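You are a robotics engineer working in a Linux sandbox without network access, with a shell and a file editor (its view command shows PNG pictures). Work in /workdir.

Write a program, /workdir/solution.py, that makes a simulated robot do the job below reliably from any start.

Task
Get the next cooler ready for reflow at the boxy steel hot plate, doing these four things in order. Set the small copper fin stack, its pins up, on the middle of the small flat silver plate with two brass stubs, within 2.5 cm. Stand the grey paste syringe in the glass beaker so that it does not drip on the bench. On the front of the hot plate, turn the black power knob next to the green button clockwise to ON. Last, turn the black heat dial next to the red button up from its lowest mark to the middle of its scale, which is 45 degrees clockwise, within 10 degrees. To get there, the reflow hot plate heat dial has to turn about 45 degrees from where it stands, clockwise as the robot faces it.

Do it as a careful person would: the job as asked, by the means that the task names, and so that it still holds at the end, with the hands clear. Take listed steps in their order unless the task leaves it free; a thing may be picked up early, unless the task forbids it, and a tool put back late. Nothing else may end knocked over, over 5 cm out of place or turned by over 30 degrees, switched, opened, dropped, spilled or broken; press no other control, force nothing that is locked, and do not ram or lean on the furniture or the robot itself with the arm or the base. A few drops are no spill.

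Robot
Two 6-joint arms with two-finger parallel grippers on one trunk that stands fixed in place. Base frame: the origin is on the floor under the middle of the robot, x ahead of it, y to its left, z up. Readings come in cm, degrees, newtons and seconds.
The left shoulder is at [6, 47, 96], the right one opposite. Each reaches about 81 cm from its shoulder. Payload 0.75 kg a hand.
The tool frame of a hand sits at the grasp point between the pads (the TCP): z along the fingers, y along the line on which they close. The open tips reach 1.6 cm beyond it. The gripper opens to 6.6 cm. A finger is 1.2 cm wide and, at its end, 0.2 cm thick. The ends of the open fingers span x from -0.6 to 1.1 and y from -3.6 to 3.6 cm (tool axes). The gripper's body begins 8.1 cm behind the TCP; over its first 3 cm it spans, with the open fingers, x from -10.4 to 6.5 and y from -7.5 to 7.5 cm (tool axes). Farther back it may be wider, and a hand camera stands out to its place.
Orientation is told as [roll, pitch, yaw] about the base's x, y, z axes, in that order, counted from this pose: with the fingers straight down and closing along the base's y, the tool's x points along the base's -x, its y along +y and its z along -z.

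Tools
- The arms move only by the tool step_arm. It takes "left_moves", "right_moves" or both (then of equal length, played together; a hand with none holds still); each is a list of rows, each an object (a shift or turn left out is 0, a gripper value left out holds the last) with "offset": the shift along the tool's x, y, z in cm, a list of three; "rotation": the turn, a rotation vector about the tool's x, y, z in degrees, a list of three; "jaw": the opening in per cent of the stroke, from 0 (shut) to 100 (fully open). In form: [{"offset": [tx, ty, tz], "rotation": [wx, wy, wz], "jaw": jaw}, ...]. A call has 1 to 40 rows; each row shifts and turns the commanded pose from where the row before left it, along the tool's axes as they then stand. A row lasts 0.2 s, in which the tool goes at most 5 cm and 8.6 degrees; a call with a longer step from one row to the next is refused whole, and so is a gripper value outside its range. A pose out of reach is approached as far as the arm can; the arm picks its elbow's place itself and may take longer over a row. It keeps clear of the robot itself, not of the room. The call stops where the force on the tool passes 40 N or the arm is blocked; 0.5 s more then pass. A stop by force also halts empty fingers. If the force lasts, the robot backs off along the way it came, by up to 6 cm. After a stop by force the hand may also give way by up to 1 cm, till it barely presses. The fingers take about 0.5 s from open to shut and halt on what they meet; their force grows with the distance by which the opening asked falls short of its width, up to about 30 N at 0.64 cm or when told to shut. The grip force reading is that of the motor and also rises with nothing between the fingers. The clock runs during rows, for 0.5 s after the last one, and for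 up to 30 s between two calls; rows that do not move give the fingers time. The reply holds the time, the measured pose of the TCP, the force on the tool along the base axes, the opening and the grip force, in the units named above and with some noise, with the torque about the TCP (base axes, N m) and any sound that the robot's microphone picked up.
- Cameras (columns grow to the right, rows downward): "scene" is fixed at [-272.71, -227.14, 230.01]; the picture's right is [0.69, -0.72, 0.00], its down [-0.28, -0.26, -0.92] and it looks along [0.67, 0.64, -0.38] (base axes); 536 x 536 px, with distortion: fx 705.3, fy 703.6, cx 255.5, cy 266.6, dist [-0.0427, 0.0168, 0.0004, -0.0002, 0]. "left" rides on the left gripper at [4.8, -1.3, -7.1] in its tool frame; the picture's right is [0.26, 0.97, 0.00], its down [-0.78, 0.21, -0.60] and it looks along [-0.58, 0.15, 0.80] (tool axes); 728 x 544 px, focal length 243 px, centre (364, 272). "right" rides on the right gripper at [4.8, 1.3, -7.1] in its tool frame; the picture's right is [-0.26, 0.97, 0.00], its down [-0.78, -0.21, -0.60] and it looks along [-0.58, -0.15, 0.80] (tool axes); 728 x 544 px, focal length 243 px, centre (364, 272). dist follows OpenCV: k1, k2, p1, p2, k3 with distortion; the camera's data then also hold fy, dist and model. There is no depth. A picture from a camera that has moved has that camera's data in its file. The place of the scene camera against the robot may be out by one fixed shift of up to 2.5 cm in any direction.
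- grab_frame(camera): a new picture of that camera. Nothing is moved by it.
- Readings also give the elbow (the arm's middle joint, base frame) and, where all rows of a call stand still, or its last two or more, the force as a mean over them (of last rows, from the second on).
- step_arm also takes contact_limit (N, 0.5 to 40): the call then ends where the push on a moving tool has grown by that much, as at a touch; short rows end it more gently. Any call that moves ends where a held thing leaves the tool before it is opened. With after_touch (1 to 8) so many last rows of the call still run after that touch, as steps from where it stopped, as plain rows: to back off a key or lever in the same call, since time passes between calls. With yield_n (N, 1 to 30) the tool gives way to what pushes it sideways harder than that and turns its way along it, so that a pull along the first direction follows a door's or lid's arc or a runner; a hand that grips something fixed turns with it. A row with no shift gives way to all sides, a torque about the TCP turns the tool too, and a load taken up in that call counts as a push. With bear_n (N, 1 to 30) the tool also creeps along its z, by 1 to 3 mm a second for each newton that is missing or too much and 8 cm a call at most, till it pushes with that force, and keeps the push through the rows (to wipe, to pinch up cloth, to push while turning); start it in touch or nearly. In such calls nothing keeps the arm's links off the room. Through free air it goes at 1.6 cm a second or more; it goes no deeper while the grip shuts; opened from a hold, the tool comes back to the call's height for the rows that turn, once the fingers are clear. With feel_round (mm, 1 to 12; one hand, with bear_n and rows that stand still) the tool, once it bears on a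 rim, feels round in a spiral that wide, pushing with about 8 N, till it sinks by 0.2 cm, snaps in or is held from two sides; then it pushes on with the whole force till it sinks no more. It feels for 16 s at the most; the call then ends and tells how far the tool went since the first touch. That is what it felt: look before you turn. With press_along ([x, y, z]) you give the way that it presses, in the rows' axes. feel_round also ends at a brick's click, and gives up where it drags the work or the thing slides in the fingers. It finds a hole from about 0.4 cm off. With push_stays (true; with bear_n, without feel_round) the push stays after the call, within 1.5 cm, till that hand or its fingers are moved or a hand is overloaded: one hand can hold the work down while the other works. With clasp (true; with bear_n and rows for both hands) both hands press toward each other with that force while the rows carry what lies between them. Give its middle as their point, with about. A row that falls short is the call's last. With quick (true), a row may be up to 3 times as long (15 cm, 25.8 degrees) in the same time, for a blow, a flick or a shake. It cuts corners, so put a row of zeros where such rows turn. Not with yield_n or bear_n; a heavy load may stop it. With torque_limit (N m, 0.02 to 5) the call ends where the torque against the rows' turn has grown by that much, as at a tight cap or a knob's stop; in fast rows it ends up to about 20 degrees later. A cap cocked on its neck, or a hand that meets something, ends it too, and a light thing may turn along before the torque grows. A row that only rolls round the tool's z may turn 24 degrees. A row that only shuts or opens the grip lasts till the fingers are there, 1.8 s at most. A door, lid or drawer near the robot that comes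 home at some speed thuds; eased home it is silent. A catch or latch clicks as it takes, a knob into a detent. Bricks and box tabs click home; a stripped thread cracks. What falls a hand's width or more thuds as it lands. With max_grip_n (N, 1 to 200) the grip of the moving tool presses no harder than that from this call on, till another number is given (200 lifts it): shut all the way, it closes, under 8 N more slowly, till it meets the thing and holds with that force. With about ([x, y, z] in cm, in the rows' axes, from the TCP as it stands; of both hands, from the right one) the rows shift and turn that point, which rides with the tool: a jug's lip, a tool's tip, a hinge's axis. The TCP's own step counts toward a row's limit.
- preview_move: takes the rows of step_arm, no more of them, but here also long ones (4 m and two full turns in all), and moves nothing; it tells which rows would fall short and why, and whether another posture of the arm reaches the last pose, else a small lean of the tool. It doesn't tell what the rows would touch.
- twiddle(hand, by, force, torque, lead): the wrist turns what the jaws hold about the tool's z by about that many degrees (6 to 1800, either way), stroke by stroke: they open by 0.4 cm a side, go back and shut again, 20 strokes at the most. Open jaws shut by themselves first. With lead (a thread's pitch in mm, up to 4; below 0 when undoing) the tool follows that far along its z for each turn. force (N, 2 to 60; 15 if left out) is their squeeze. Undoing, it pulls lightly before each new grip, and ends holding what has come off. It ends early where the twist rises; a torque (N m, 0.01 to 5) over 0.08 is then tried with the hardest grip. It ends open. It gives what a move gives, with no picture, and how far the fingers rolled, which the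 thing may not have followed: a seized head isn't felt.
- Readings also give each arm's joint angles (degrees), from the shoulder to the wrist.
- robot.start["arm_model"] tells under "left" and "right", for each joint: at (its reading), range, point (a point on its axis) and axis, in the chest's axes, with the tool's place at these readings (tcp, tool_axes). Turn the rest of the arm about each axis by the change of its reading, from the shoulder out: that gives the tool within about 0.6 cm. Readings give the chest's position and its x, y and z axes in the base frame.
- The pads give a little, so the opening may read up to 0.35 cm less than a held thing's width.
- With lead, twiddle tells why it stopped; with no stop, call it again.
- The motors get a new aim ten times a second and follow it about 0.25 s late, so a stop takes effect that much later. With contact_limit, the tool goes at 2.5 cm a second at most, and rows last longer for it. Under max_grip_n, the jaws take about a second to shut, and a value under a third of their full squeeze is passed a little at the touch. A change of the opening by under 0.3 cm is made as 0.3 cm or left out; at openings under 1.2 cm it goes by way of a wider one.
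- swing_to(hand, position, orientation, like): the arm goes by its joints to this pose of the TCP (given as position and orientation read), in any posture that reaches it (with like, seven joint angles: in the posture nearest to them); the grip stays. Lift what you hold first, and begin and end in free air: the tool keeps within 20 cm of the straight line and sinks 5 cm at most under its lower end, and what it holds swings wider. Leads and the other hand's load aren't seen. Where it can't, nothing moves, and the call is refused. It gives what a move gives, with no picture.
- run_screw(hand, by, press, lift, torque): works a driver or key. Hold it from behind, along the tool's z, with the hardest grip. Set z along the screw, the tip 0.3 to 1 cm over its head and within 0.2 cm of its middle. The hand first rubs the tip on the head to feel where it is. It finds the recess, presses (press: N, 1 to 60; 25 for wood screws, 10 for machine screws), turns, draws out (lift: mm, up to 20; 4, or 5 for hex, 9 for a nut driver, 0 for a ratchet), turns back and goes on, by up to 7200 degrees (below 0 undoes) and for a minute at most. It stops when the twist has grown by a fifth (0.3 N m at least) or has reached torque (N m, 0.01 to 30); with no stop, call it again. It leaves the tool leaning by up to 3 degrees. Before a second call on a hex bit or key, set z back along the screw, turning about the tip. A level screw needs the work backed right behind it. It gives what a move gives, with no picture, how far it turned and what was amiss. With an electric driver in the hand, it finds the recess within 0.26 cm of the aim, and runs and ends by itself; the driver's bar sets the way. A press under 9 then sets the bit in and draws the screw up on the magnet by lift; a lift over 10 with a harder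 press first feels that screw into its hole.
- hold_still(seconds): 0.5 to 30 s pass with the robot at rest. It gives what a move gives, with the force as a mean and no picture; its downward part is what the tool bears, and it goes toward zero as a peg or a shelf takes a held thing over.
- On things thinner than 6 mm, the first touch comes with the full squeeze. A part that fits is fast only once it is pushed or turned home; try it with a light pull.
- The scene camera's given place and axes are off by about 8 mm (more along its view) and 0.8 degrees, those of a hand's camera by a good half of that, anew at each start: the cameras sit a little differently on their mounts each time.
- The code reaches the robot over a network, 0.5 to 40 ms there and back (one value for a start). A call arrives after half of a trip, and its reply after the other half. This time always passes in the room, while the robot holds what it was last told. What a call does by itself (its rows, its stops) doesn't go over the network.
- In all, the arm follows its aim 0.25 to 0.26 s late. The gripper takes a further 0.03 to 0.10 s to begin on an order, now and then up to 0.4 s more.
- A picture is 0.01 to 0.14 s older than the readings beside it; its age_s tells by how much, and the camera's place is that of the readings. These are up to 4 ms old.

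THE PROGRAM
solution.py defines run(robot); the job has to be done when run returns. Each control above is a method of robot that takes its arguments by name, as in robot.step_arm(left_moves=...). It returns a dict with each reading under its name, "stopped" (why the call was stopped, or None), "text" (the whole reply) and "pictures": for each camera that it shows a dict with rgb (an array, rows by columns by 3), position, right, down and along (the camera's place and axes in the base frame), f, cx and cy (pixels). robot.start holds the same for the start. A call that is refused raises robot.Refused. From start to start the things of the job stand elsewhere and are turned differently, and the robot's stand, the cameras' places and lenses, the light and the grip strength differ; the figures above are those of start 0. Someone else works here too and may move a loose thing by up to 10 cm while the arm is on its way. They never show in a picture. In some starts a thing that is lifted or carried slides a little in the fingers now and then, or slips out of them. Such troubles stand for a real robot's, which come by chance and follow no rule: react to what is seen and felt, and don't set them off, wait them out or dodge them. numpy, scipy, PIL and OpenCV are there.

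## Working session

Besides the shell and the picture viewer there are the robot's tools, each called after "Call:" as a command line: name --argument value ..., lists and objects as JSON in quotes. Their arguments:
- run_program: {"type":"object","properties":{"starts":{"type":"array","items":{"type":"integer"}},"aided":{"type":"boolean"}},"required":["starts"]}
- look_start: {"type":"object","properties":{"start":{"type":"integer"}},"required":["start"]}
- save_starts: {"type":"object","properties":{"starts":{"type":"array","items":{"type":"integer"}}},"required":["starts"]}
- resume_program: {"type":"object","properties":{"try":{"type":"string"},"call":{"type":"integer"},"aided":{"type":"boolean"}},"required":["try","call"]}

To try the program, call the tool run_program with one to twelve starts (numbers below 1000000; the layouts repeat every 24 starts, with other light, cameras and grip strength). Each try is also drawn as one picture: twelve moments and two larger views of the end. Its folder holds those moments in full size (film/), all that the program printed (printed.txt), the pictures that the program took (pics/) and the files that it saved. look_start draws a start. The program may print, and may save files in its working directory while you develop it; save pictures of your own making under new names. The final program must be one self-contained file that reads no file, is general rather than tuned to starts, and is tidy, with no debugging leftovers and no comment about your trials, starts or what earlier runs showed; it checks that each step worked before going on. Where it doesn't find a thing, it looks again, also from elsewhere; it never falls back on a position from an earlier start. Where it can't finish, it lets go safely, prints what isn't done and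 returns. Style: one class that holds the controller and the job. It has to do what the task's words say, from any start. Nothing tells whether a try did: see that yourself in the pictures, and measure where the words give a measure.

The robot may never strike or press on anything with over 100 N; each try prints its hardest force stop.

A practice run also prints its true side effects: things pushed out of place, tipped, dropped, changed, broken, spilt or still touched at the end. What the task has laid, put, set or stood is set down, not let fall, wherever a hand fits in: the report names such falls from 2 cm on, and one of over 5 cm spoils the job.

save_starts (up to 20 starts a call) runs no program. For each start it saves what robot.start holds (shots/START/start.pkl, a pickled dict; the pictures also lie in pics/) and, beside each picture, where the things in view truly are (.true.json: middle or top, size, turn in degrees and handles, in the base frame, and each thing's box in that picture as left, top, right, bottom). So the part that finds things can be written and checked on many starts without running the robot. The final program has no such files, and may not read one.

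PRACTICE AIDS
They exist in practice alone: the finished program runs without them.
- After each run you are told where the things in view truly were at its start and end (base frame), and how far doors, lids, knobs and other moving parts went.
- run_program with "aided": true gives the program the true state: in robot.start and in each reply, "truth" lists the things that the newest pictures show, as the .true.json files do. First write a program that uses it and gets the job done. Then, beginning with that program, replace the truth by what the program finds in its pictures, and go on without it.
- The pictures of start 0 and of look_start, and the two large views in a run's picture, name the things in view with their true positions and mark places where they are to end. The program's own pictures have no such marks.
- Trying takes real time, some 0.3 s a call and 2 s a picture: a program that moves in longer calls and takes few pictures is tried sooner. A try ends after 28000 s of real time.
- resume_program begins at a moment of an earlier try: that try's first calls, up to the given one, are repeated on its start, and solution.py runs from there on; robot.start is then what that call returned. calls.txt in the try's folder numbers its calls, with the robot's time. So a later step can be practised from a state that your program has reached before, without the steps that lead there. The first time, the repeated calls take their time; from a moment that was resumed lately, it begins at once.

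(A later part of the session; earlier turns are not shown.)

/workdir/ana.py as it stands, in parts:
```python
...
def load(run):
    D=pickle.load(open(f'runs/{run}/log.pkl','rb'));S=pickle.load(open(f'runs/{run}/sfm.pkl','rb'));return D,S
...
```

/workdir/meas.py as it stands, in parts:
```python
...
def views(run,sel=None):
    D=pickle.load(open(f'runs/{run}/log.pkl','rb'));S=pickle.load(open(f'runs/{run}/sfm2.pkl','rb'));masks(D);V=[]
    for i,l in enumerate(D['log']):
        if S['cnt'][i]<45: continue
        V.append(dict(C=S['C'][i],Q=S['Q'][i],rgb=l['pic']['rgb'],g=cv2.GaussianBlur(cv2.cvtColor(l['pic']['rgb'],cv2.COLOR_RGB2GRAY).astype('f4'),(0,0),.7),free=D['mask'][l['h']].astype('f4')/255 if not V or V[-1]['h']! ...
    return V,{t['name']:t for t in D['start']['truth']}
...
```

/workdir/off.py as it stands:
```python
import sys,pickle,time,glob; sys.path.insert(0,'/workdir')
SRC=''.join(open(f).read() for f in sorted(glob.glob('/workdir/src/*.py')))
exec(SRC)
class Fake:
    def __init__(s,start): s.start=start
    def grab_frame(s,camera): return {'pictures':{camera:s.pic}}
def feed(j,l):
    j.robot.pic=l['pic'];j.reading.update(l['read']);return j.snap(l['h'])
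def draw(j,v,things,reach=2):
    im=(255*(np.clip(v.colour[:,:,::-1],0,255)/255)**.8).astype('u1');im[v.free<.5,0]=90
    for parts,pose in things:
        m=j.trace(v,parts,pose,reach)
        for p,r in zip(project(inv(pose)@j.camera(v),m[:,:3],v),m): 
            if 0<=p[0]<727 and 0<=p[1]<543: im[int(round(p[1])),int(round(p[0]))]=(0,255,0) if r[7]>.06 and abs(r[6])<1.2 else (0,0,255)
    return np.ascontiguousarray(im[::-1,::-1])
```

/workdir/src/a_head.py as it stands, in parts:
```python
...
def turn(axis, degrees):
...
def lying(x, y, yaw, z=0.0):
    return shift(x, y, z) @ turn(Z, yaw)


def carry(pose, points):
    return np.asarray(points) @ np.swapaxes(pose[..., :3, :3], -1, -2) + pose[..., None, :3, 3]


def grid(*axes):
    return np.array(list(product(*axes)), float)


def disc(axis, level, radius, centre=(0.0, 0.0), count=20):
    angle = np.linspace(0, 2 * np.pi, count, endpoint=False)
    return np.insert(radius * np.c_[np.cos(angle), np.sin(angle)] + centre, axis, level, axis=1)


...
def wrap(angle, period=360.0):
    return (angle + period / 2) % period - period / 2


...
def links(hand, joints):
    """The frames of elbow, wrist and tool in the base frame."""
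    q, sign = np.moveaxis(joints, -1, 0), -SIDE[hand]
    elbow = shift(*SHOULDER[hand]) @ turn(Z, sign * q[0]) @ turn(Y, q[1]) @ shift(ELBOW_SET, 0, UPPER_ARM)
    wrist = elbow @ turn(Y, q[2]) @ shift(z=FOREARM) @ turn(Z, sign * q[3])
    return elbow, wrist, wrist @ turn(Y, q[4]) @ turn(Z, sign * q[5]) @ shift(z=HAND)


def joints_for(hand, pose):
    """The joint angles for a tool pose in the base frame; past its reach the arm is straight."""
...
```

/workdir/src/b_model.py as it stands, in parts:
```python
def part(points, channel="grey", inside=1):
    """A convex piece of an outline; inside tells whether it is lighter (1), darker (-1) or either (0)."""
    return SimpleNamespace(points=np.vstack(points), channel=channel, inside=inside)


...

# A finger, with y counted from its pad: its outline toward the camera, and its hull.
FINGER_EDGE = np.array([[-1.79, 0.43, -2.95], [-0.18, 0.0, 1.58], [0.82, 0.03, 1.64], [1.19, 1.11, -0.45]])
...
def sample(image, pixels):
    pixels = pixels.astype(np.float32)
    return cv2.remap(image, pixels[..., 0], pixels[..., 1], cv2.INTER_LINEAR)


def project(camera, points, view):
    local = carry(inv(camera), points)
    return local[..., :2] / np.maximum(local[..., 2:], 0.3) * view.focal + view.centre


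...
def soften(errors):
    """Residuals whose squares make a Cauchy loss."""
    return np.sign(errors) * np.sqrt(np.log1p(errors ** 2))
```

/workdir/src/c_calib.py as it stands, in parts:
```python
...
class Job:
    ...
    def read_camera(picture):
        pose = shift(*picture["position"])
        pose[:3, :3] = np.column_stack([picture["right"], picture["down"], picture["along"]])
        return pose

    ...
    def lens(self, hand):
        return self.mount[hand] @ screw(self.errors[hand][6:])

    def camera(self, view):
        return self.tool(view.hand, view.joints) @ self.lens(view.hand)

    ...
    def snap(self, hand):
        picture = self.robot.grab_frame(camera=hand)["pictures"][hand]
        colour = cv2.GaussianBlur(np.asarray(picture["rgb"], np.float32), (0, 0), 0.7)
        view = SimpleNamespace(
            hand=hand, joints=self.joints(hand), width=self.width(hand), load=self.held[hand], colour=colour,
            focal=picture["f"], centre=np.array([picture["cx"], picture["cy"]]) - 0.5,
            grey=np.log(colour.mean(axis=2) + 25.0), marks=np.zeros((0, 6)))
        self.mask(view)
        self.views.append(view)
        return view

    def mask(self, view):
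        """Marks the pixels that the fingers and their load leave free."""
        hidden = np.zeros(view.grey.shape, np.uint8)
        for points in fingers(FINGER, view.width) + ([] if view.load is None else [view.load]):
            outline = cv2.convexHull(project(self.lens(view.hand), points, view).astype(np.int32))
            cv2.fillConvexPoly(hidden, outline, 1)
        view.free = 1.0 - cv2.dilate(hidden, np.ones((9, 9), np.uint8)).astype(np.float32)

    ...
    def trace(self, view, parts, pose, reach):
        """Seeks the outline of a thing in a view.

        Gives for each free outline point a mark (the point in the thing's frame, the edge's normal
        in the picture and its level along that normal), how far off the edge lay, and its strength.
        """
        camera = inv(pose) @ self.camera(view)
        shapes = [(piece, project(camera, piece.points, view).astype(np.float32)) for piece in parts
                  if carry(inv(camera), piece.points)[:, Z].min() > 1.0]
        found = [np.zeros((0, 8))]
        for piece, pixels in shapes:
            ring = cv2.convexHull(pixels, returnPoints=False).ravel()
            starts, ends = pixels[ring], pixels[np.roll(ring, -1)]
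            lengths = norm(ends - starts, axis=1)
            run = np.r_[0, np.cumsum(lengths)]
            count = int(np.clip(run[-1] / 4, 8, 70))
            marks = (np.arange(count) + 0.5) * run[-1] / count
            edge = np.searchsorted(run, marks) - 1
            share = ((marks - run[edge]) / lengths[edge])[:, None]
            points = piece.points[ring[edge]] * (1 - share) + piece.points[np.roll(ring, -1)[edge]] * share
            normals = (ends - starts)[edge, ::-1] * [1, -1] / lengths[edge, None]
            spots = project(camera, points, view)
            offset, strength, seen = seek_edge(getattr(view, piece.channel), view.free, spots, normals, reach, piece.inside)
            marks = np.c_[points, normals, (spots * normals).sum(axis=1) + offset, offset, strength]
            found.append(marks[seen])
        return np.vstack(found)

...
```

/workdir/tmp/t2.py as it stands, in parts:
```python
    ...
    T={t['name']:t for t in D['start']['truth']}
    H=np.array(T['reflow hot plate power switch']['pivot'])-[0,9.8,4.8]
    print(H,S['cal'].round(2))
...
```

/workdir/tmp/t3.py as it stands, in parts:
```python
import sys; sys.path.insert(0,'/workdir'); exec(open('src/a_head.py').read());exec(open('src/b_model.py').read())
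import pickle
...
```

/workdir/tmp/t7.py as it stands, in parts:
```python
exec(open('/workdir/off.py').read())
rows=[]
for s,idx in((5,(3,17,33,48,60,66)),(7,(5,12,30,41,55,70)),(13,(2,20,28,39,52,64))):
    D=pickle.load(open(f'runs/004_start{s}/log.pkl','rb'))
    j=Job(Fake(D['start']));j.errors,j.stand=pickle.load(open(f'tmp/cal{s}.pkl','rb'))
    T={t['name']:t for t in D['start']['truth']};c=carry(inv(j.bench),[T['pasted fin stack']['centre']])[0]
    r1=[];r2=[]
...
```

View /workdir/tmp/a.png

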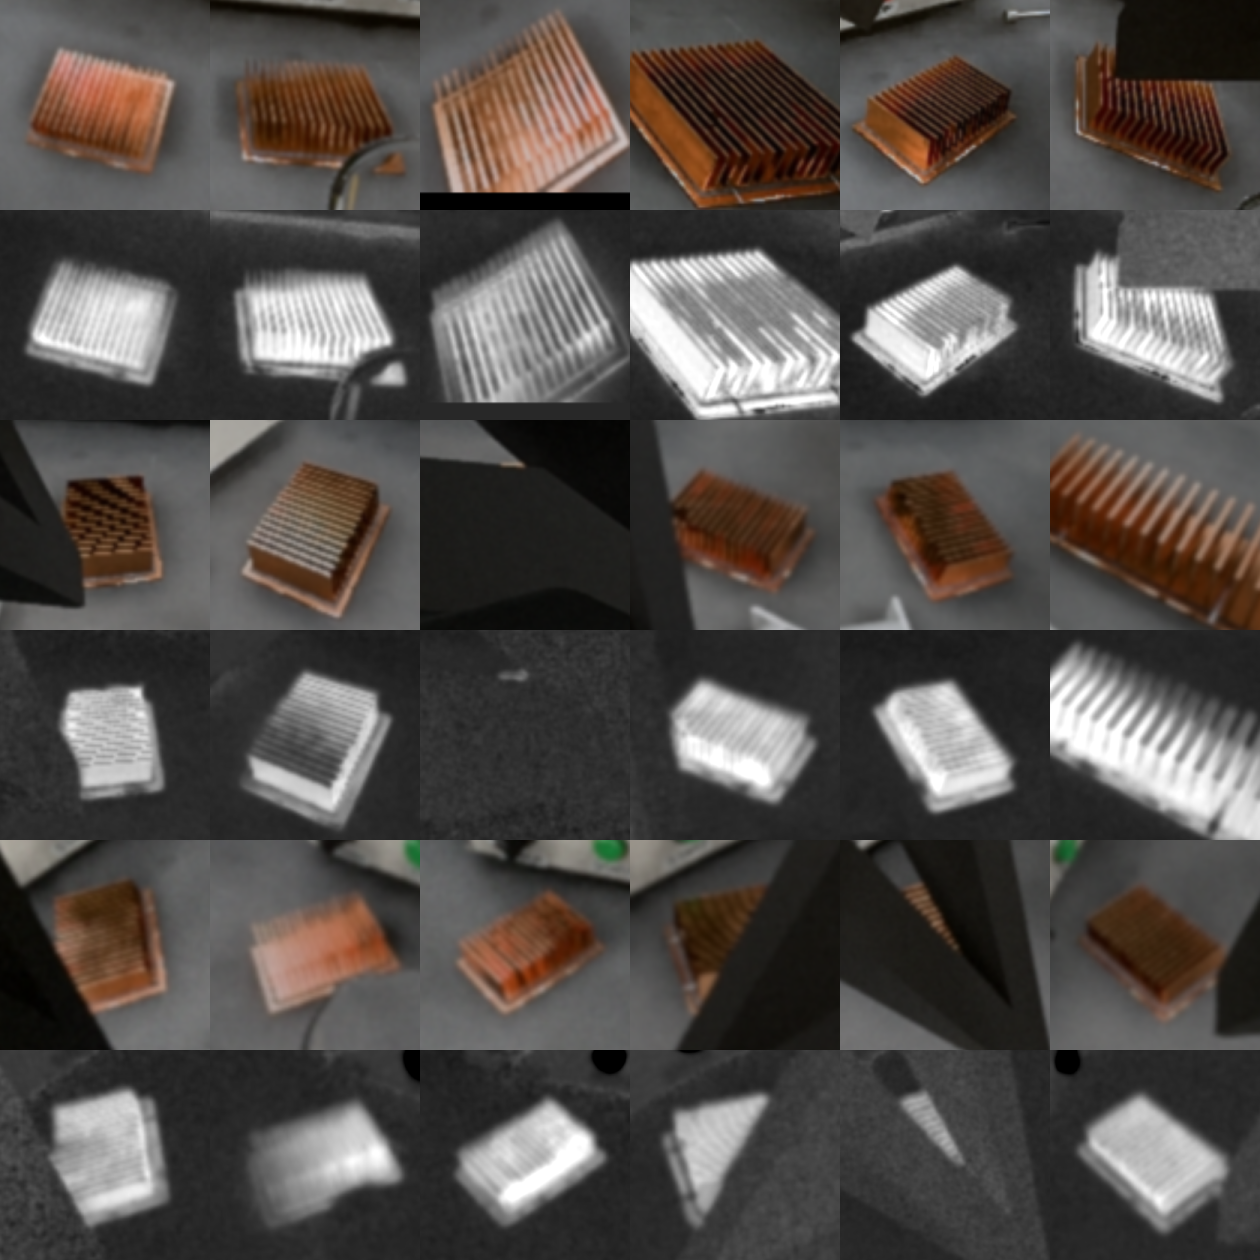

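```bash
cd /workdir; python - <<'EOF'
s=open('src/b_model.py').read()
s=s.replace('''# A finger, with y''','''

def block(half_length, half_width, bottom, top, middle=0.0):
    return grid([middle - half_length, middle + half_length], [-half_width, half_width], [bottom, top])


def patch(x0, x1, y0, y1):
    return grid(np.arange(x0, x1 + 0.01, 0.1), np.arange(y0, y1 + 0.01, 0.1))


def surround(x0, x1, half_width, gap):
    """The inside of a rectangle, followed by a strip beyond each of its sides."""
    w = half_width
    return [patch(x0, x1, -w, w), patch(x0, x1, w + gap, w + gap + 0.7), patch(x0, x1, -w - gap - 0.7, -w - gap),
            patch(x1 + gap, x1 + gap + 0.7, -w, w), patch(x0 - gap - 0.7, x0 - gap, -w, w)]


# The loose things: their outlines, and the patches at some level by which they are first spotted.
STACK, PLATE, SYRINGE, BEAKER = "fin stack", "cold plate", "syringe", "beaker"
STACK_HEIGHT, PLATE_HEIGHT, BARREL, RIM, RIM_HEIGHT = 2.3, 1.4, 0.9, 3.5, 9.45
THINGS = {
    STACK: SimpleNamespace(
        parts=[part([block(4.0, 3.0, 0.0, 0.3)], "copper"), part([block(3.5, 2.5, 0.3, STACK_HEIGHT)], "copper")],
        level=1.0, patches=surround(-3.7, 3.7, 2.7, 0.8), yaws=np.arange(0, 180, 15)),
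    PLATE: SimpleNamespace(
        parts=[part([block(5.0, 3.5, PLATE_HEIGHT, PLATE_HEIGHT)])],
        level=PLATE_HEIGHT, patches=surround(-4.7, 4.7, 3.2, 0.7), yaws=np.arange(0, 180, 10)),
    SYRINGE: SimpleNamespace(
        parts=[part([disc(X, -5.0, BARREL, (0, BARREL)), disc(X, 3.0, BARREL, (0, BARREL)), disc(X, 3.8, 0.25, (0, BARREL))]),
               part([block(0.15, 1.5, 0.0, 1.8, -5.15)]),
               part([disc(X, 3.8, 0.2, (0, BARREL)), disc(X, 5.3, 0.2, (0, BARREL))])],
        level=1.0, patches=surround(-5.0, 3.4, 0.5, 0.8)[:3] + [patch(4.0, 5.3, 0.7, 1.3), patch(-6.8, -6.0, -1, 1)],
        yaws=np.arange(0, 360, 10)),
    BEAKER: SimpleNamespace(
        parts=[part([disc(Z, RIM_HEIGHT, RIM + 0.12, count=32)], "lines")],
        level=RIM_HEIGHT, patches=[disc(Z, 0, radius, count=200)[:, :2] for radius in (RIM, RIM - 0.7, RIM + 0.7)],
        yaws=np.zeros(1)),
}
CELL = 0.25
MAP_X, MAP_Y = np.arange(-36.0, 12.0, CELL), np.arange(-46.0, 48.0, CELL)
MAP = np.dstack(np.meshgrid(MAP_X, MAP_Y, [0.0], indexing="ij"))

# A finger, with y''')
open('src/b_model.py','w').write(s)
s=open('src/c_calib.py').read()
s=s.replace('''        self.mask(view)
        self.views.append(view)
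''','''        self.mask(view)
        tint = np.median((colour / (colour.mean(axis=2, keepdims=True) + 1.0))[::4, ::4][view.free[::4, ::4] > 0], axis=0)
        red, green, blue = np.moveaxis(colour / tint, 2, 0)
        view.copper = np.clip(np.minimum(red - (green + blue) / 2, 2 * (red - green)) / (red + 30.0), 0.0, 0.25) * 2
        view.lines = np.minimum(cv2.morphologyEx(view.grey, cv2.MORPH_BLACKHAT, np.ones((9, 9), np.uint8)), 0.35)
        self.views.append(view)
''')
s=s.replace('''            marks = np.c_[points, normals''','''            for other, corners in shapes:
                if other is not piece and other.inside == piece.inside:
                    hull = cv2.convexHull(corners)
                    seen &= [cv2.pointPolygonTest(hull, tuple(spot), True) < -1.0 for spot in spots]
            marks = np.c_[points, normals''')
open('src/c_calib.py','w').write(s)
EOF
cat > src/d_find.py <<'EOF'
    # Finding the loose things

    def overhead(self, views, channel, level):
        """A map of one channel at a level above the bench, against its background; unseen cells are NaN."""
        layers = []
        for view in views:
            pixels = project(self.camera(view), MAP + [0, 0, level], view)
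            layer = np.where(sample(view.free, pixels) > 0.99, sample(getattr(view, channel), pixels), np.nan)
            if np.isfinite(layer).any():
                layers.append(layer - np.nanmedian(layer))
        layers = np.sort(layers + [np.full(MAP.shape[:2], np.nan)], axis=0)
        counts = np.isfinite(layers).sum(axis=0)[None]
        return np.mean([np.take_along_axis(layers, rank, 0)[0] for rank in (np.maximum(counts - 1, 0) // 2, counts // 2)], axis=0)

    def spot(self, name, views, height):
        """The likeliest few places (x, y, yaw) of a thing."""
        thing = THINGS[name]
        chart = self.overhead(views, thing.parts[0].channel, thing.level + height)
        seen = np.isfinite(chart).astype(np.float32)
        chart = np.clip(np.nan_to_num(chart), -0.1, 0.45).astype(np.float32)
        bins = (np.arange(-31, 33) - 0.5) * CELL
        scores = []
        for yaw in thing.yaws:
            means = []
            for points in thing.patches:
                kernel = np.histogram2d(*(points @ turn(Z, yaw)[:2, :2].T).T, bins=[bins, bins])[0] / len(points)
                means.append(cv2.filter2D(chart, -1, kernel) / np.maximum(cv2.filter2D(seen, -1, kernel), 0.5))
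            scores.append(means[0] - (np.max(means[1:], axis=0) + np.mean(means[1:], axis=0)) / 2)
        scores = np.array(scores)
        scores[:, (MAP[..., X] > -1.0) & (abs(MAP[..., Y]) < 16.0)] = -1.0
        places = []
        for _ in range(4):
            k, i, j = np.unravel_index(scores.argmax(), scores.shape)
            places.append(np.array([MAP_X[i], MAP_Y[j], thing.yaws[k]]))
            near = np.hypot(MAP[..., X] - MAP_X[i], MAP[..., Y] - MAP_Y[j]) < 3.0
            scores[(abs(wrap(thing.yaws - thing.yaws[k])) < 40)[:, None, None] & near] = -1.0
        return places

    def fit(self, parts, views, pose_of, values, doubt, reaches=(9, 6, 4, 2)):
        """Fits the values that pose a thing to its edges; also gives the share of its outline that was met."""
        cameras = [self.camera(view) for view in views]
        for reach in reaches:
            marks = [self.trace(view, parts, pose_of(values), reach) for view in views]
            strong = [found[found[:, 7] > 0.04] for found in marks]

            def misses(trial):
                return np.concatenate([(project(camera, carry(pose_of(trial), found[:, :3]), view) * found[:, 3:5]).sum(axis=1)
                                       - found[:, 5] for camera, view, found in zip(cameras, views, strong)])

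            values = least_squares(lambda trial, start=values: np.r_[soften(misses(trial) / max(reach / 3, 1.0)),
                                                                     (trial - start) / doubt],
                                   values, method="lm", x_scale=1.0, ftol=1e-3).x
        return values, (abs(misses(values)) < 1.5).sum() / max(sum(map(len, marks)), 40)

    def find(self, name, views, height=0.0):
        """The place (x, y, yaw) of a thing that stands at this height in these views, or None."""
        tries = self.spot(name, views, height) + ([self.places[name]] if name in self.places else [])
        fits = [self.fit(THINGS[name].parts, views, lambda values: lying(*values, height), place, [1.0, 1.0, 10.0])
                for place in tries]
        self.last_fits = fits
        place, share = max(fits, key=lambda result: result[1])
        return place if share > 0.45 else None

EOF
cat > tmp/t8.py <<'EOF'
exec(open('/workdir/off.py').read())
np.set_printoptions(linewidth=200,suppress=True)
NAMES={STACK:'pasted fin stack',PLATE:'dull cold plate',SYRINGE:'paste syringe',BEAKER:'glass beaker'}
rng=np.random.default_rng(int(sys.argv[1]));N=int(sys.argv[2])
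for s in (5,7,13):
    D=pickle.load(open(f'runs/004_start{s}/log.pkl','rb'))
    j=Job(Fake(D['start']));j.errors,j.stand=pickle.load(open(f'tmp/cal{s}.pkl','rb'))
    T={t['name']:t for t in D['start']['truth']};H=np.array(T['reflow hot plate power switch']['pivot'])-[0,9.8,4.8]
    for rep in range(int(sys.argv[3])):
        idx=rng.choice(72,N,replace=False);V=[feed(j,D['log'][i]) for i in idx];j.views=[]
        for n in THINGS:
            t=time.time();p=j.find(n,V);tr=T[NAMES[n]];c=np.array(tr['centre'])-H
            if n==PLATE: c[:2]-=.9*np.array([np.cos(np.radians(tr['yaw'])),np.sin(np.radians(tr['yaw']))])
            f=[(np.r_[q[:2]-c[:2],wrap(q[2]-tr['yaw'],360 if n==SYRINGE else 180)*(n!=BEAKER)],sh) for q,sh in j.last_fits]
            good=[x for x in f if norm(x[0][:2])<1 and abs(x[0][2])<10];bad=[x[1] for x in f if not(norm(x[0][:2])<1 and abs(x[0][2])<10)]
            b=max(good,key=lambda x:x[1]) if good else (np.zeros(3),0)
            print(s,idx if N<4 else '',n,'%.1fs'%(time.time()-t),b[0].round(2),'share %.2f'%b[1],'false %.2f'%max(bad+[0]))
EOF
python tmp/t8.py 0 8 2
```

```text
5  fin stack 3.4s [-0.09 -0.08 -0.14] share 0.84 false 0.38
5  cold plate 4.7s [-0.1  -0.01 -0.73] share 0.91 false 0.22
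5  syringe 9.0s [-0.05  0.1   0.25] share 0.82 false 0.57
5  beaker 0.6s [ 0.16 -0.18  0.  ] share 0.89 false 0.10
5  fin stack 3.1s [-0.11  0.11 -0.85] share 0.86 false 0.40
5  cold plate 4.3s [-0.09  0.11 -0.32] share 0.89 false 0.12
5  syringe 9.3s [-0.01  0.09  0.21] share 0.88 false 0.50
5  beaker 0.5s [ 0.18 -0.15  0.  ] share 0.69 false 0.27
7  fin stack 3.5s [-0.04  0.03 -0.51] share 0.87 false 0.30
7  cold plate 5.2s [-0.01  0.09 -0.23] share 0.93 false 0.16
7  syringe 10.4s [0.01 0.02 0.32] share 0.92 false 0.59
7  beaker 0.7s [ 0.04 -0.28  0.  ] share 0.70 false 0.19
7  fin stack 3.7s [ 0.03 -0.05 -0.22] share 0.86 false 0.26
7  cold plate 4.6s [-0.03  0.13 -0.24] share 0.88 false 0.21
7  syringe 10.3s [ 0.01 -0.01 -0.06] share 0.95 false 0.53
7  beaker 0.7s [ 0.08 -0.29  0.  ] share 0.72 false 0.24
13  fin stack 3.5s [ 0.04  0.08 -0.34] share 0.86 false 0.20
13  cold plate 5.3s [ 0.07  0.11 -0.49] share 1.00 false 0.22
13  syringe 11.4s [ 0.05  0.04 -0.17] share 0.89 false 0.59
13  beaker 0.7s [ 0.01 -0.04 -0.  ] share 0.73 false 0.21
13  fin stack 4.2s [0.01 0.   0.05] share 0.78 false 0.20
13  cold plate 5.6s [ 0.02  0.09 -0.56] share 0.88 false 0.27
13  syringe 10.6s [0.07 0.04 0.09] share 0.91 false 0.56
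13  beaker 0.6s [-0.02 -0.11 -0.  ] share 0.75 false 0.27
```

```bash
cd /workdir; python - <<'EOF'
s=open('src/d_find.py').read()
s=s.replace('''        seen = np.isfinite(chart).astype(np.float32)
''','')
s=s.replace('''bins = (np.arange(-31, 33) - 0.5) * CELL''','''bins = (np.arange(-29, 31) - 0.5) * CELL''')
s=s.replace('''means.append(cv2.filter2D(chart, -1, kernel) / np.maximum(cv2.filter2D(seen, -1, kernel), 0.5))''','''means.append(cv2.filter2D(chart, -1, kernel.astype(np.float32)))''')
open('src/d_find.py','w').write(s)
EOF
python -m cProfile -s cumtime tmp/t8.py 1 2 2 | head -60 | cut -c1-150
```

```text
5 [33 36] fin stack 2.3s [-0.08  0.19 -0.92] share 0.86 false 0.28
5 [33 36] cold plate 2.9s [-0.09  0.02 -0.27] share 0.99 false 0.53
5 [33 36] syringe 5.4s [0. 0. 0.] share 0.00 false 0.50
5 [33 36] beaker 0.3s [-0.01 -0.06  0.  ] share 0.55 false 0.40
5 [ 2 67] fin stack 1.8s [-0.13  0.12 -0.37] share 0.94 false 0.28
5 [ 2 67] cold plate 2.4s [-0.13  0.01 -0.65] share 0.90 false 0.28
5 [ 2 67] syringe 4.9s [-0.03  0.06  0.68] share 0.98 false 0.59
5 [ 2 67] beaker 0.4s [ 0.2 -0.3  0. ] share 0.91 false 0.33
7 [68 58] fin stack 2.0s [-0.13  0.14 -0.42] share 0.93 false 0.23
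7 [68 58] cold plate 2.5s [-0.05  0.08 -0.17] share 1.00 false 0.12
7 [68 58] syringe 4.7s [-0.02  0.1  -0.12] share 0.87 false 0.57
7 [68 58] beaker 0.3s [-0.04  0.11 -0.  ] share 0.38 false 0.33
7 [62 22] fin stack 1.9s [ 0.04 -0.01  0.5 ] share 0.93 false 0.32
7 [62 22] cold plate 2.4s [-0.09 -0.02  1.3 ] share 1.00 false 0.57
7 [62 22] syringe 4.2s [0. 0. 0.] share 0.00 false 0.52
7 [62 22] beaker 0.4s [-0.02 -0.31  0.  ] share 0.68 false 0.41
13 [59 19] fin stack 1.9s [ 0.11 -0.01 -0.42] share 0.87 false 0.26
13 [59 19] cold plate 2.5s [0. 0. 0.] share 0.00 false 0.59
13 [59 19] syringe 4.7s [ 0.03 -0.05  1.06] share 0.95 false 0.65
13 [59 19] beaker 0.4s [-0.03 -0.16 -0.  ] share 0.73 false 0.21
13 [29 46] fin stack 1.9s [-0.07 -0.03 -0.51] share 0.81 false 0.23
13 [29 46] cold plate 2.6s [-0.18 -0.34  0.05] share 0.92 false 0.44
13 [29 46] syringe 4.3s [ 0.03  0.09 -0.07] share 0.78 false 0.51
13 [29 46] beaker 0.2s [-0.07 -0.1  -0.  ] share 0.65 false 0.29
         3369043 function calls (3348095 primitive calls) in 60.023 seconds

   Ordered by: cumulative time

   ncalls  tottime  percall  cumtime  percall filename:lineno(function)
    511/1    0.027    0.000   60.025   60.025 {built-in method builtins.exec}
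        1    0.018    0.018   60.025   60.025 t8.py:1(<module>)
       24    0.003    0.000   57.265    2.386 <string>:469(find)
       24    0.837    0.035   51.073    2.128 <string>:430(spot)
     1998   47.831    0.024   47.831    0.024 {filter2D}
       96    0.022    0.000    6.189    0.064 <string>:453(fit)
      384    0.011    0.000    3.980    0.010 _util.py:684(inner)
      384    0.041    0.000    3.968    0.010 least_squares.py:266(least_squares)
       71    0.008    0.000    3.192    0.045 __init__.py:1(<module>)
      384    0.018    0.000    3.006    0.008 least_squares.py:46(call_minpack)
     7610    0.027    0.000    2.820    0.000 _differentiable_functions.py:413(__call__)
     7610    0.015    0.000    2.777    0.000 least_squares.py:262(__call__)
     7610    0.081    0.000    2.763    0.000 <string>:464(<lambda>)
     1899    0.085    0.000    2.732    0.001 _numdiff.py:278(approx_derivative)
     7706    0.194    0.000    2.415    0.000 <string>:460(misses)
      384    0.029    0.000    2.394    0.006 {built-in method scipy.optimize._minpack._lmder}
     1899    0.070    0.000    2.332    0.001 _numdiff.py:663(_dense_difference)
     2284    0.009    0.000    2.276    0.001 _differentiable_functions.py:739(jac)
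     2284    0.012    0.000    2.226    0.001 _differentiable_functions.py:702(_update_jac)
     5697    0.043    0.000    2.217    0.000 _numdiff.py:871(__call__)
     1515    0.026    0.000    2.205    0.001 _differentiable_functions.py:438(__call__)
      768    0.364    0.000    1.993    0.003 <string>:337(trace)
    18124    0.400    0.000    1.341    0.000 <string>:183(project)
        1    0.000    0.000    1.164    1.164 <string>:1(<module>)
    627/4    0.008    0.000    1.122    0.281 <frozen importlib._bootstrap>:1349(_find_and_load)
    625/4    0.005    0.000    1.122    0.280 <frozen importlib._bootstrap>:1304(_find_and_load_unlocked)
    598/5    0.004    0.000    1.120    0.224 <frozen importlib._bootstrap>:911(_load_unlocked)
    488/5    0.003    0.000    1.120    0.224 <frozen importlib._bootstrap_external>:1017(exec_module)
   1468/9    0.006    0.000    1.118    0.124 <frozen importlib._bootstrap>:480(_call_with_frames_removed)
    16180    0.100    0.000    1.036    0.000 <string>:472(<lambda>)
    17188    0.112    0.000    0.995    0.000 <string>:46(lying)
```

```bash
cd /workdir; cat > tmp/t9.py <<'EOF'
exec(open('/workdir/off.py').read())
import json
D=pickle.load(open('runs/004_start5/log.pkl','rb'))
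j=Job(Fake(D['start']));j.errors,j.stand=pickle.load(open('tmp/cal5.pkl','rb'))
def ray(n,u,v):
    p=json.load(open(f'runs/004_start5/pics/{n}.json'));h=n.split('_')[1]
    C=j.read_camera(p);C=links(h,joints_for(h,C@inv(j.mount[h]))+j.errors[h][:6])[2]@j.lens(h)
    d=C[:3,:3]@[(727-u/.75-363.5)/243.1,(543-v/.75-271.5)/243.1,1];return C[:3,3],d/norm(d)
def tri(rs):
    A=sum(np.eye(3)-np.outer(d,d) for c,d in rs);b=sum((np.eye(3)-np.outer(d,d))@c for c,d in rs);p=np.linalg.solve(A,b);return p,[norm(np.cross(p-c,d)) for c,d in rs]
p,e=tri([ray('085_right',183,124),ray('066_right',201,112),ray('118_left',220,31)]);print('hood',p-j.stand[:3],e)
for n,u,v in(('000_left',35,290),('000_left',300,408),('000_right',229,408),('000_right',546,295),('011_right',335,408),('011_right',500,85)):
    c,d=ray(n,u,v);print(n,[(c+d*(z-c[2])/d[2]).round(1) for z in(85,88,91,94)])
EOF
python tmp/t9.py
```

```text
hood [16.86147855  3.71086478 39.70375449] [np.float64(0.10143229643359376), np.float64(0.10346493627324954), np.float64(0.08394947221970493)]
000_left [array([17.4, 56.8, 85. ]), array([17.9, 52.8, 88. ]), array([18.3, 48.8, 91. ]), array([18.8, 44.8, 94. ])]
000_left [array([17.1,  6.9, 85. ]), array([17.6,  7.3, 88. ]), array([18. ,  7.6, 91. ]), array([18.5,  7.9, 94. ])]
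000_right [array([17.7, -3.5, 85. ]), array([18.1, -4.1, 88. ]), array([18.4, -4.7, 91. ]), array([18.8, -5.3, 94. ])]
000_right [array([ 16. , -57.9,  85. ]), array([ 16.5, -53.7,  88. ]), array([ 17.1, -49.5,  91. ]), array([ 17.6, -45.3,  94. ])]
011_right [array([17.8,  5.1, 85. ]), array([18.6,  4.8, 88. ]), array([19.3,  4.5, 91. ]), array([20.1,  4.2, 94. ])]
011_right [array([ 19.6, -75.7,  85. ]), array([ 20.2, -67.7,  88. ]), array([ 20.8, -59.6,  91. ]), array([ 21.3, -51.6,  94. ])]
```

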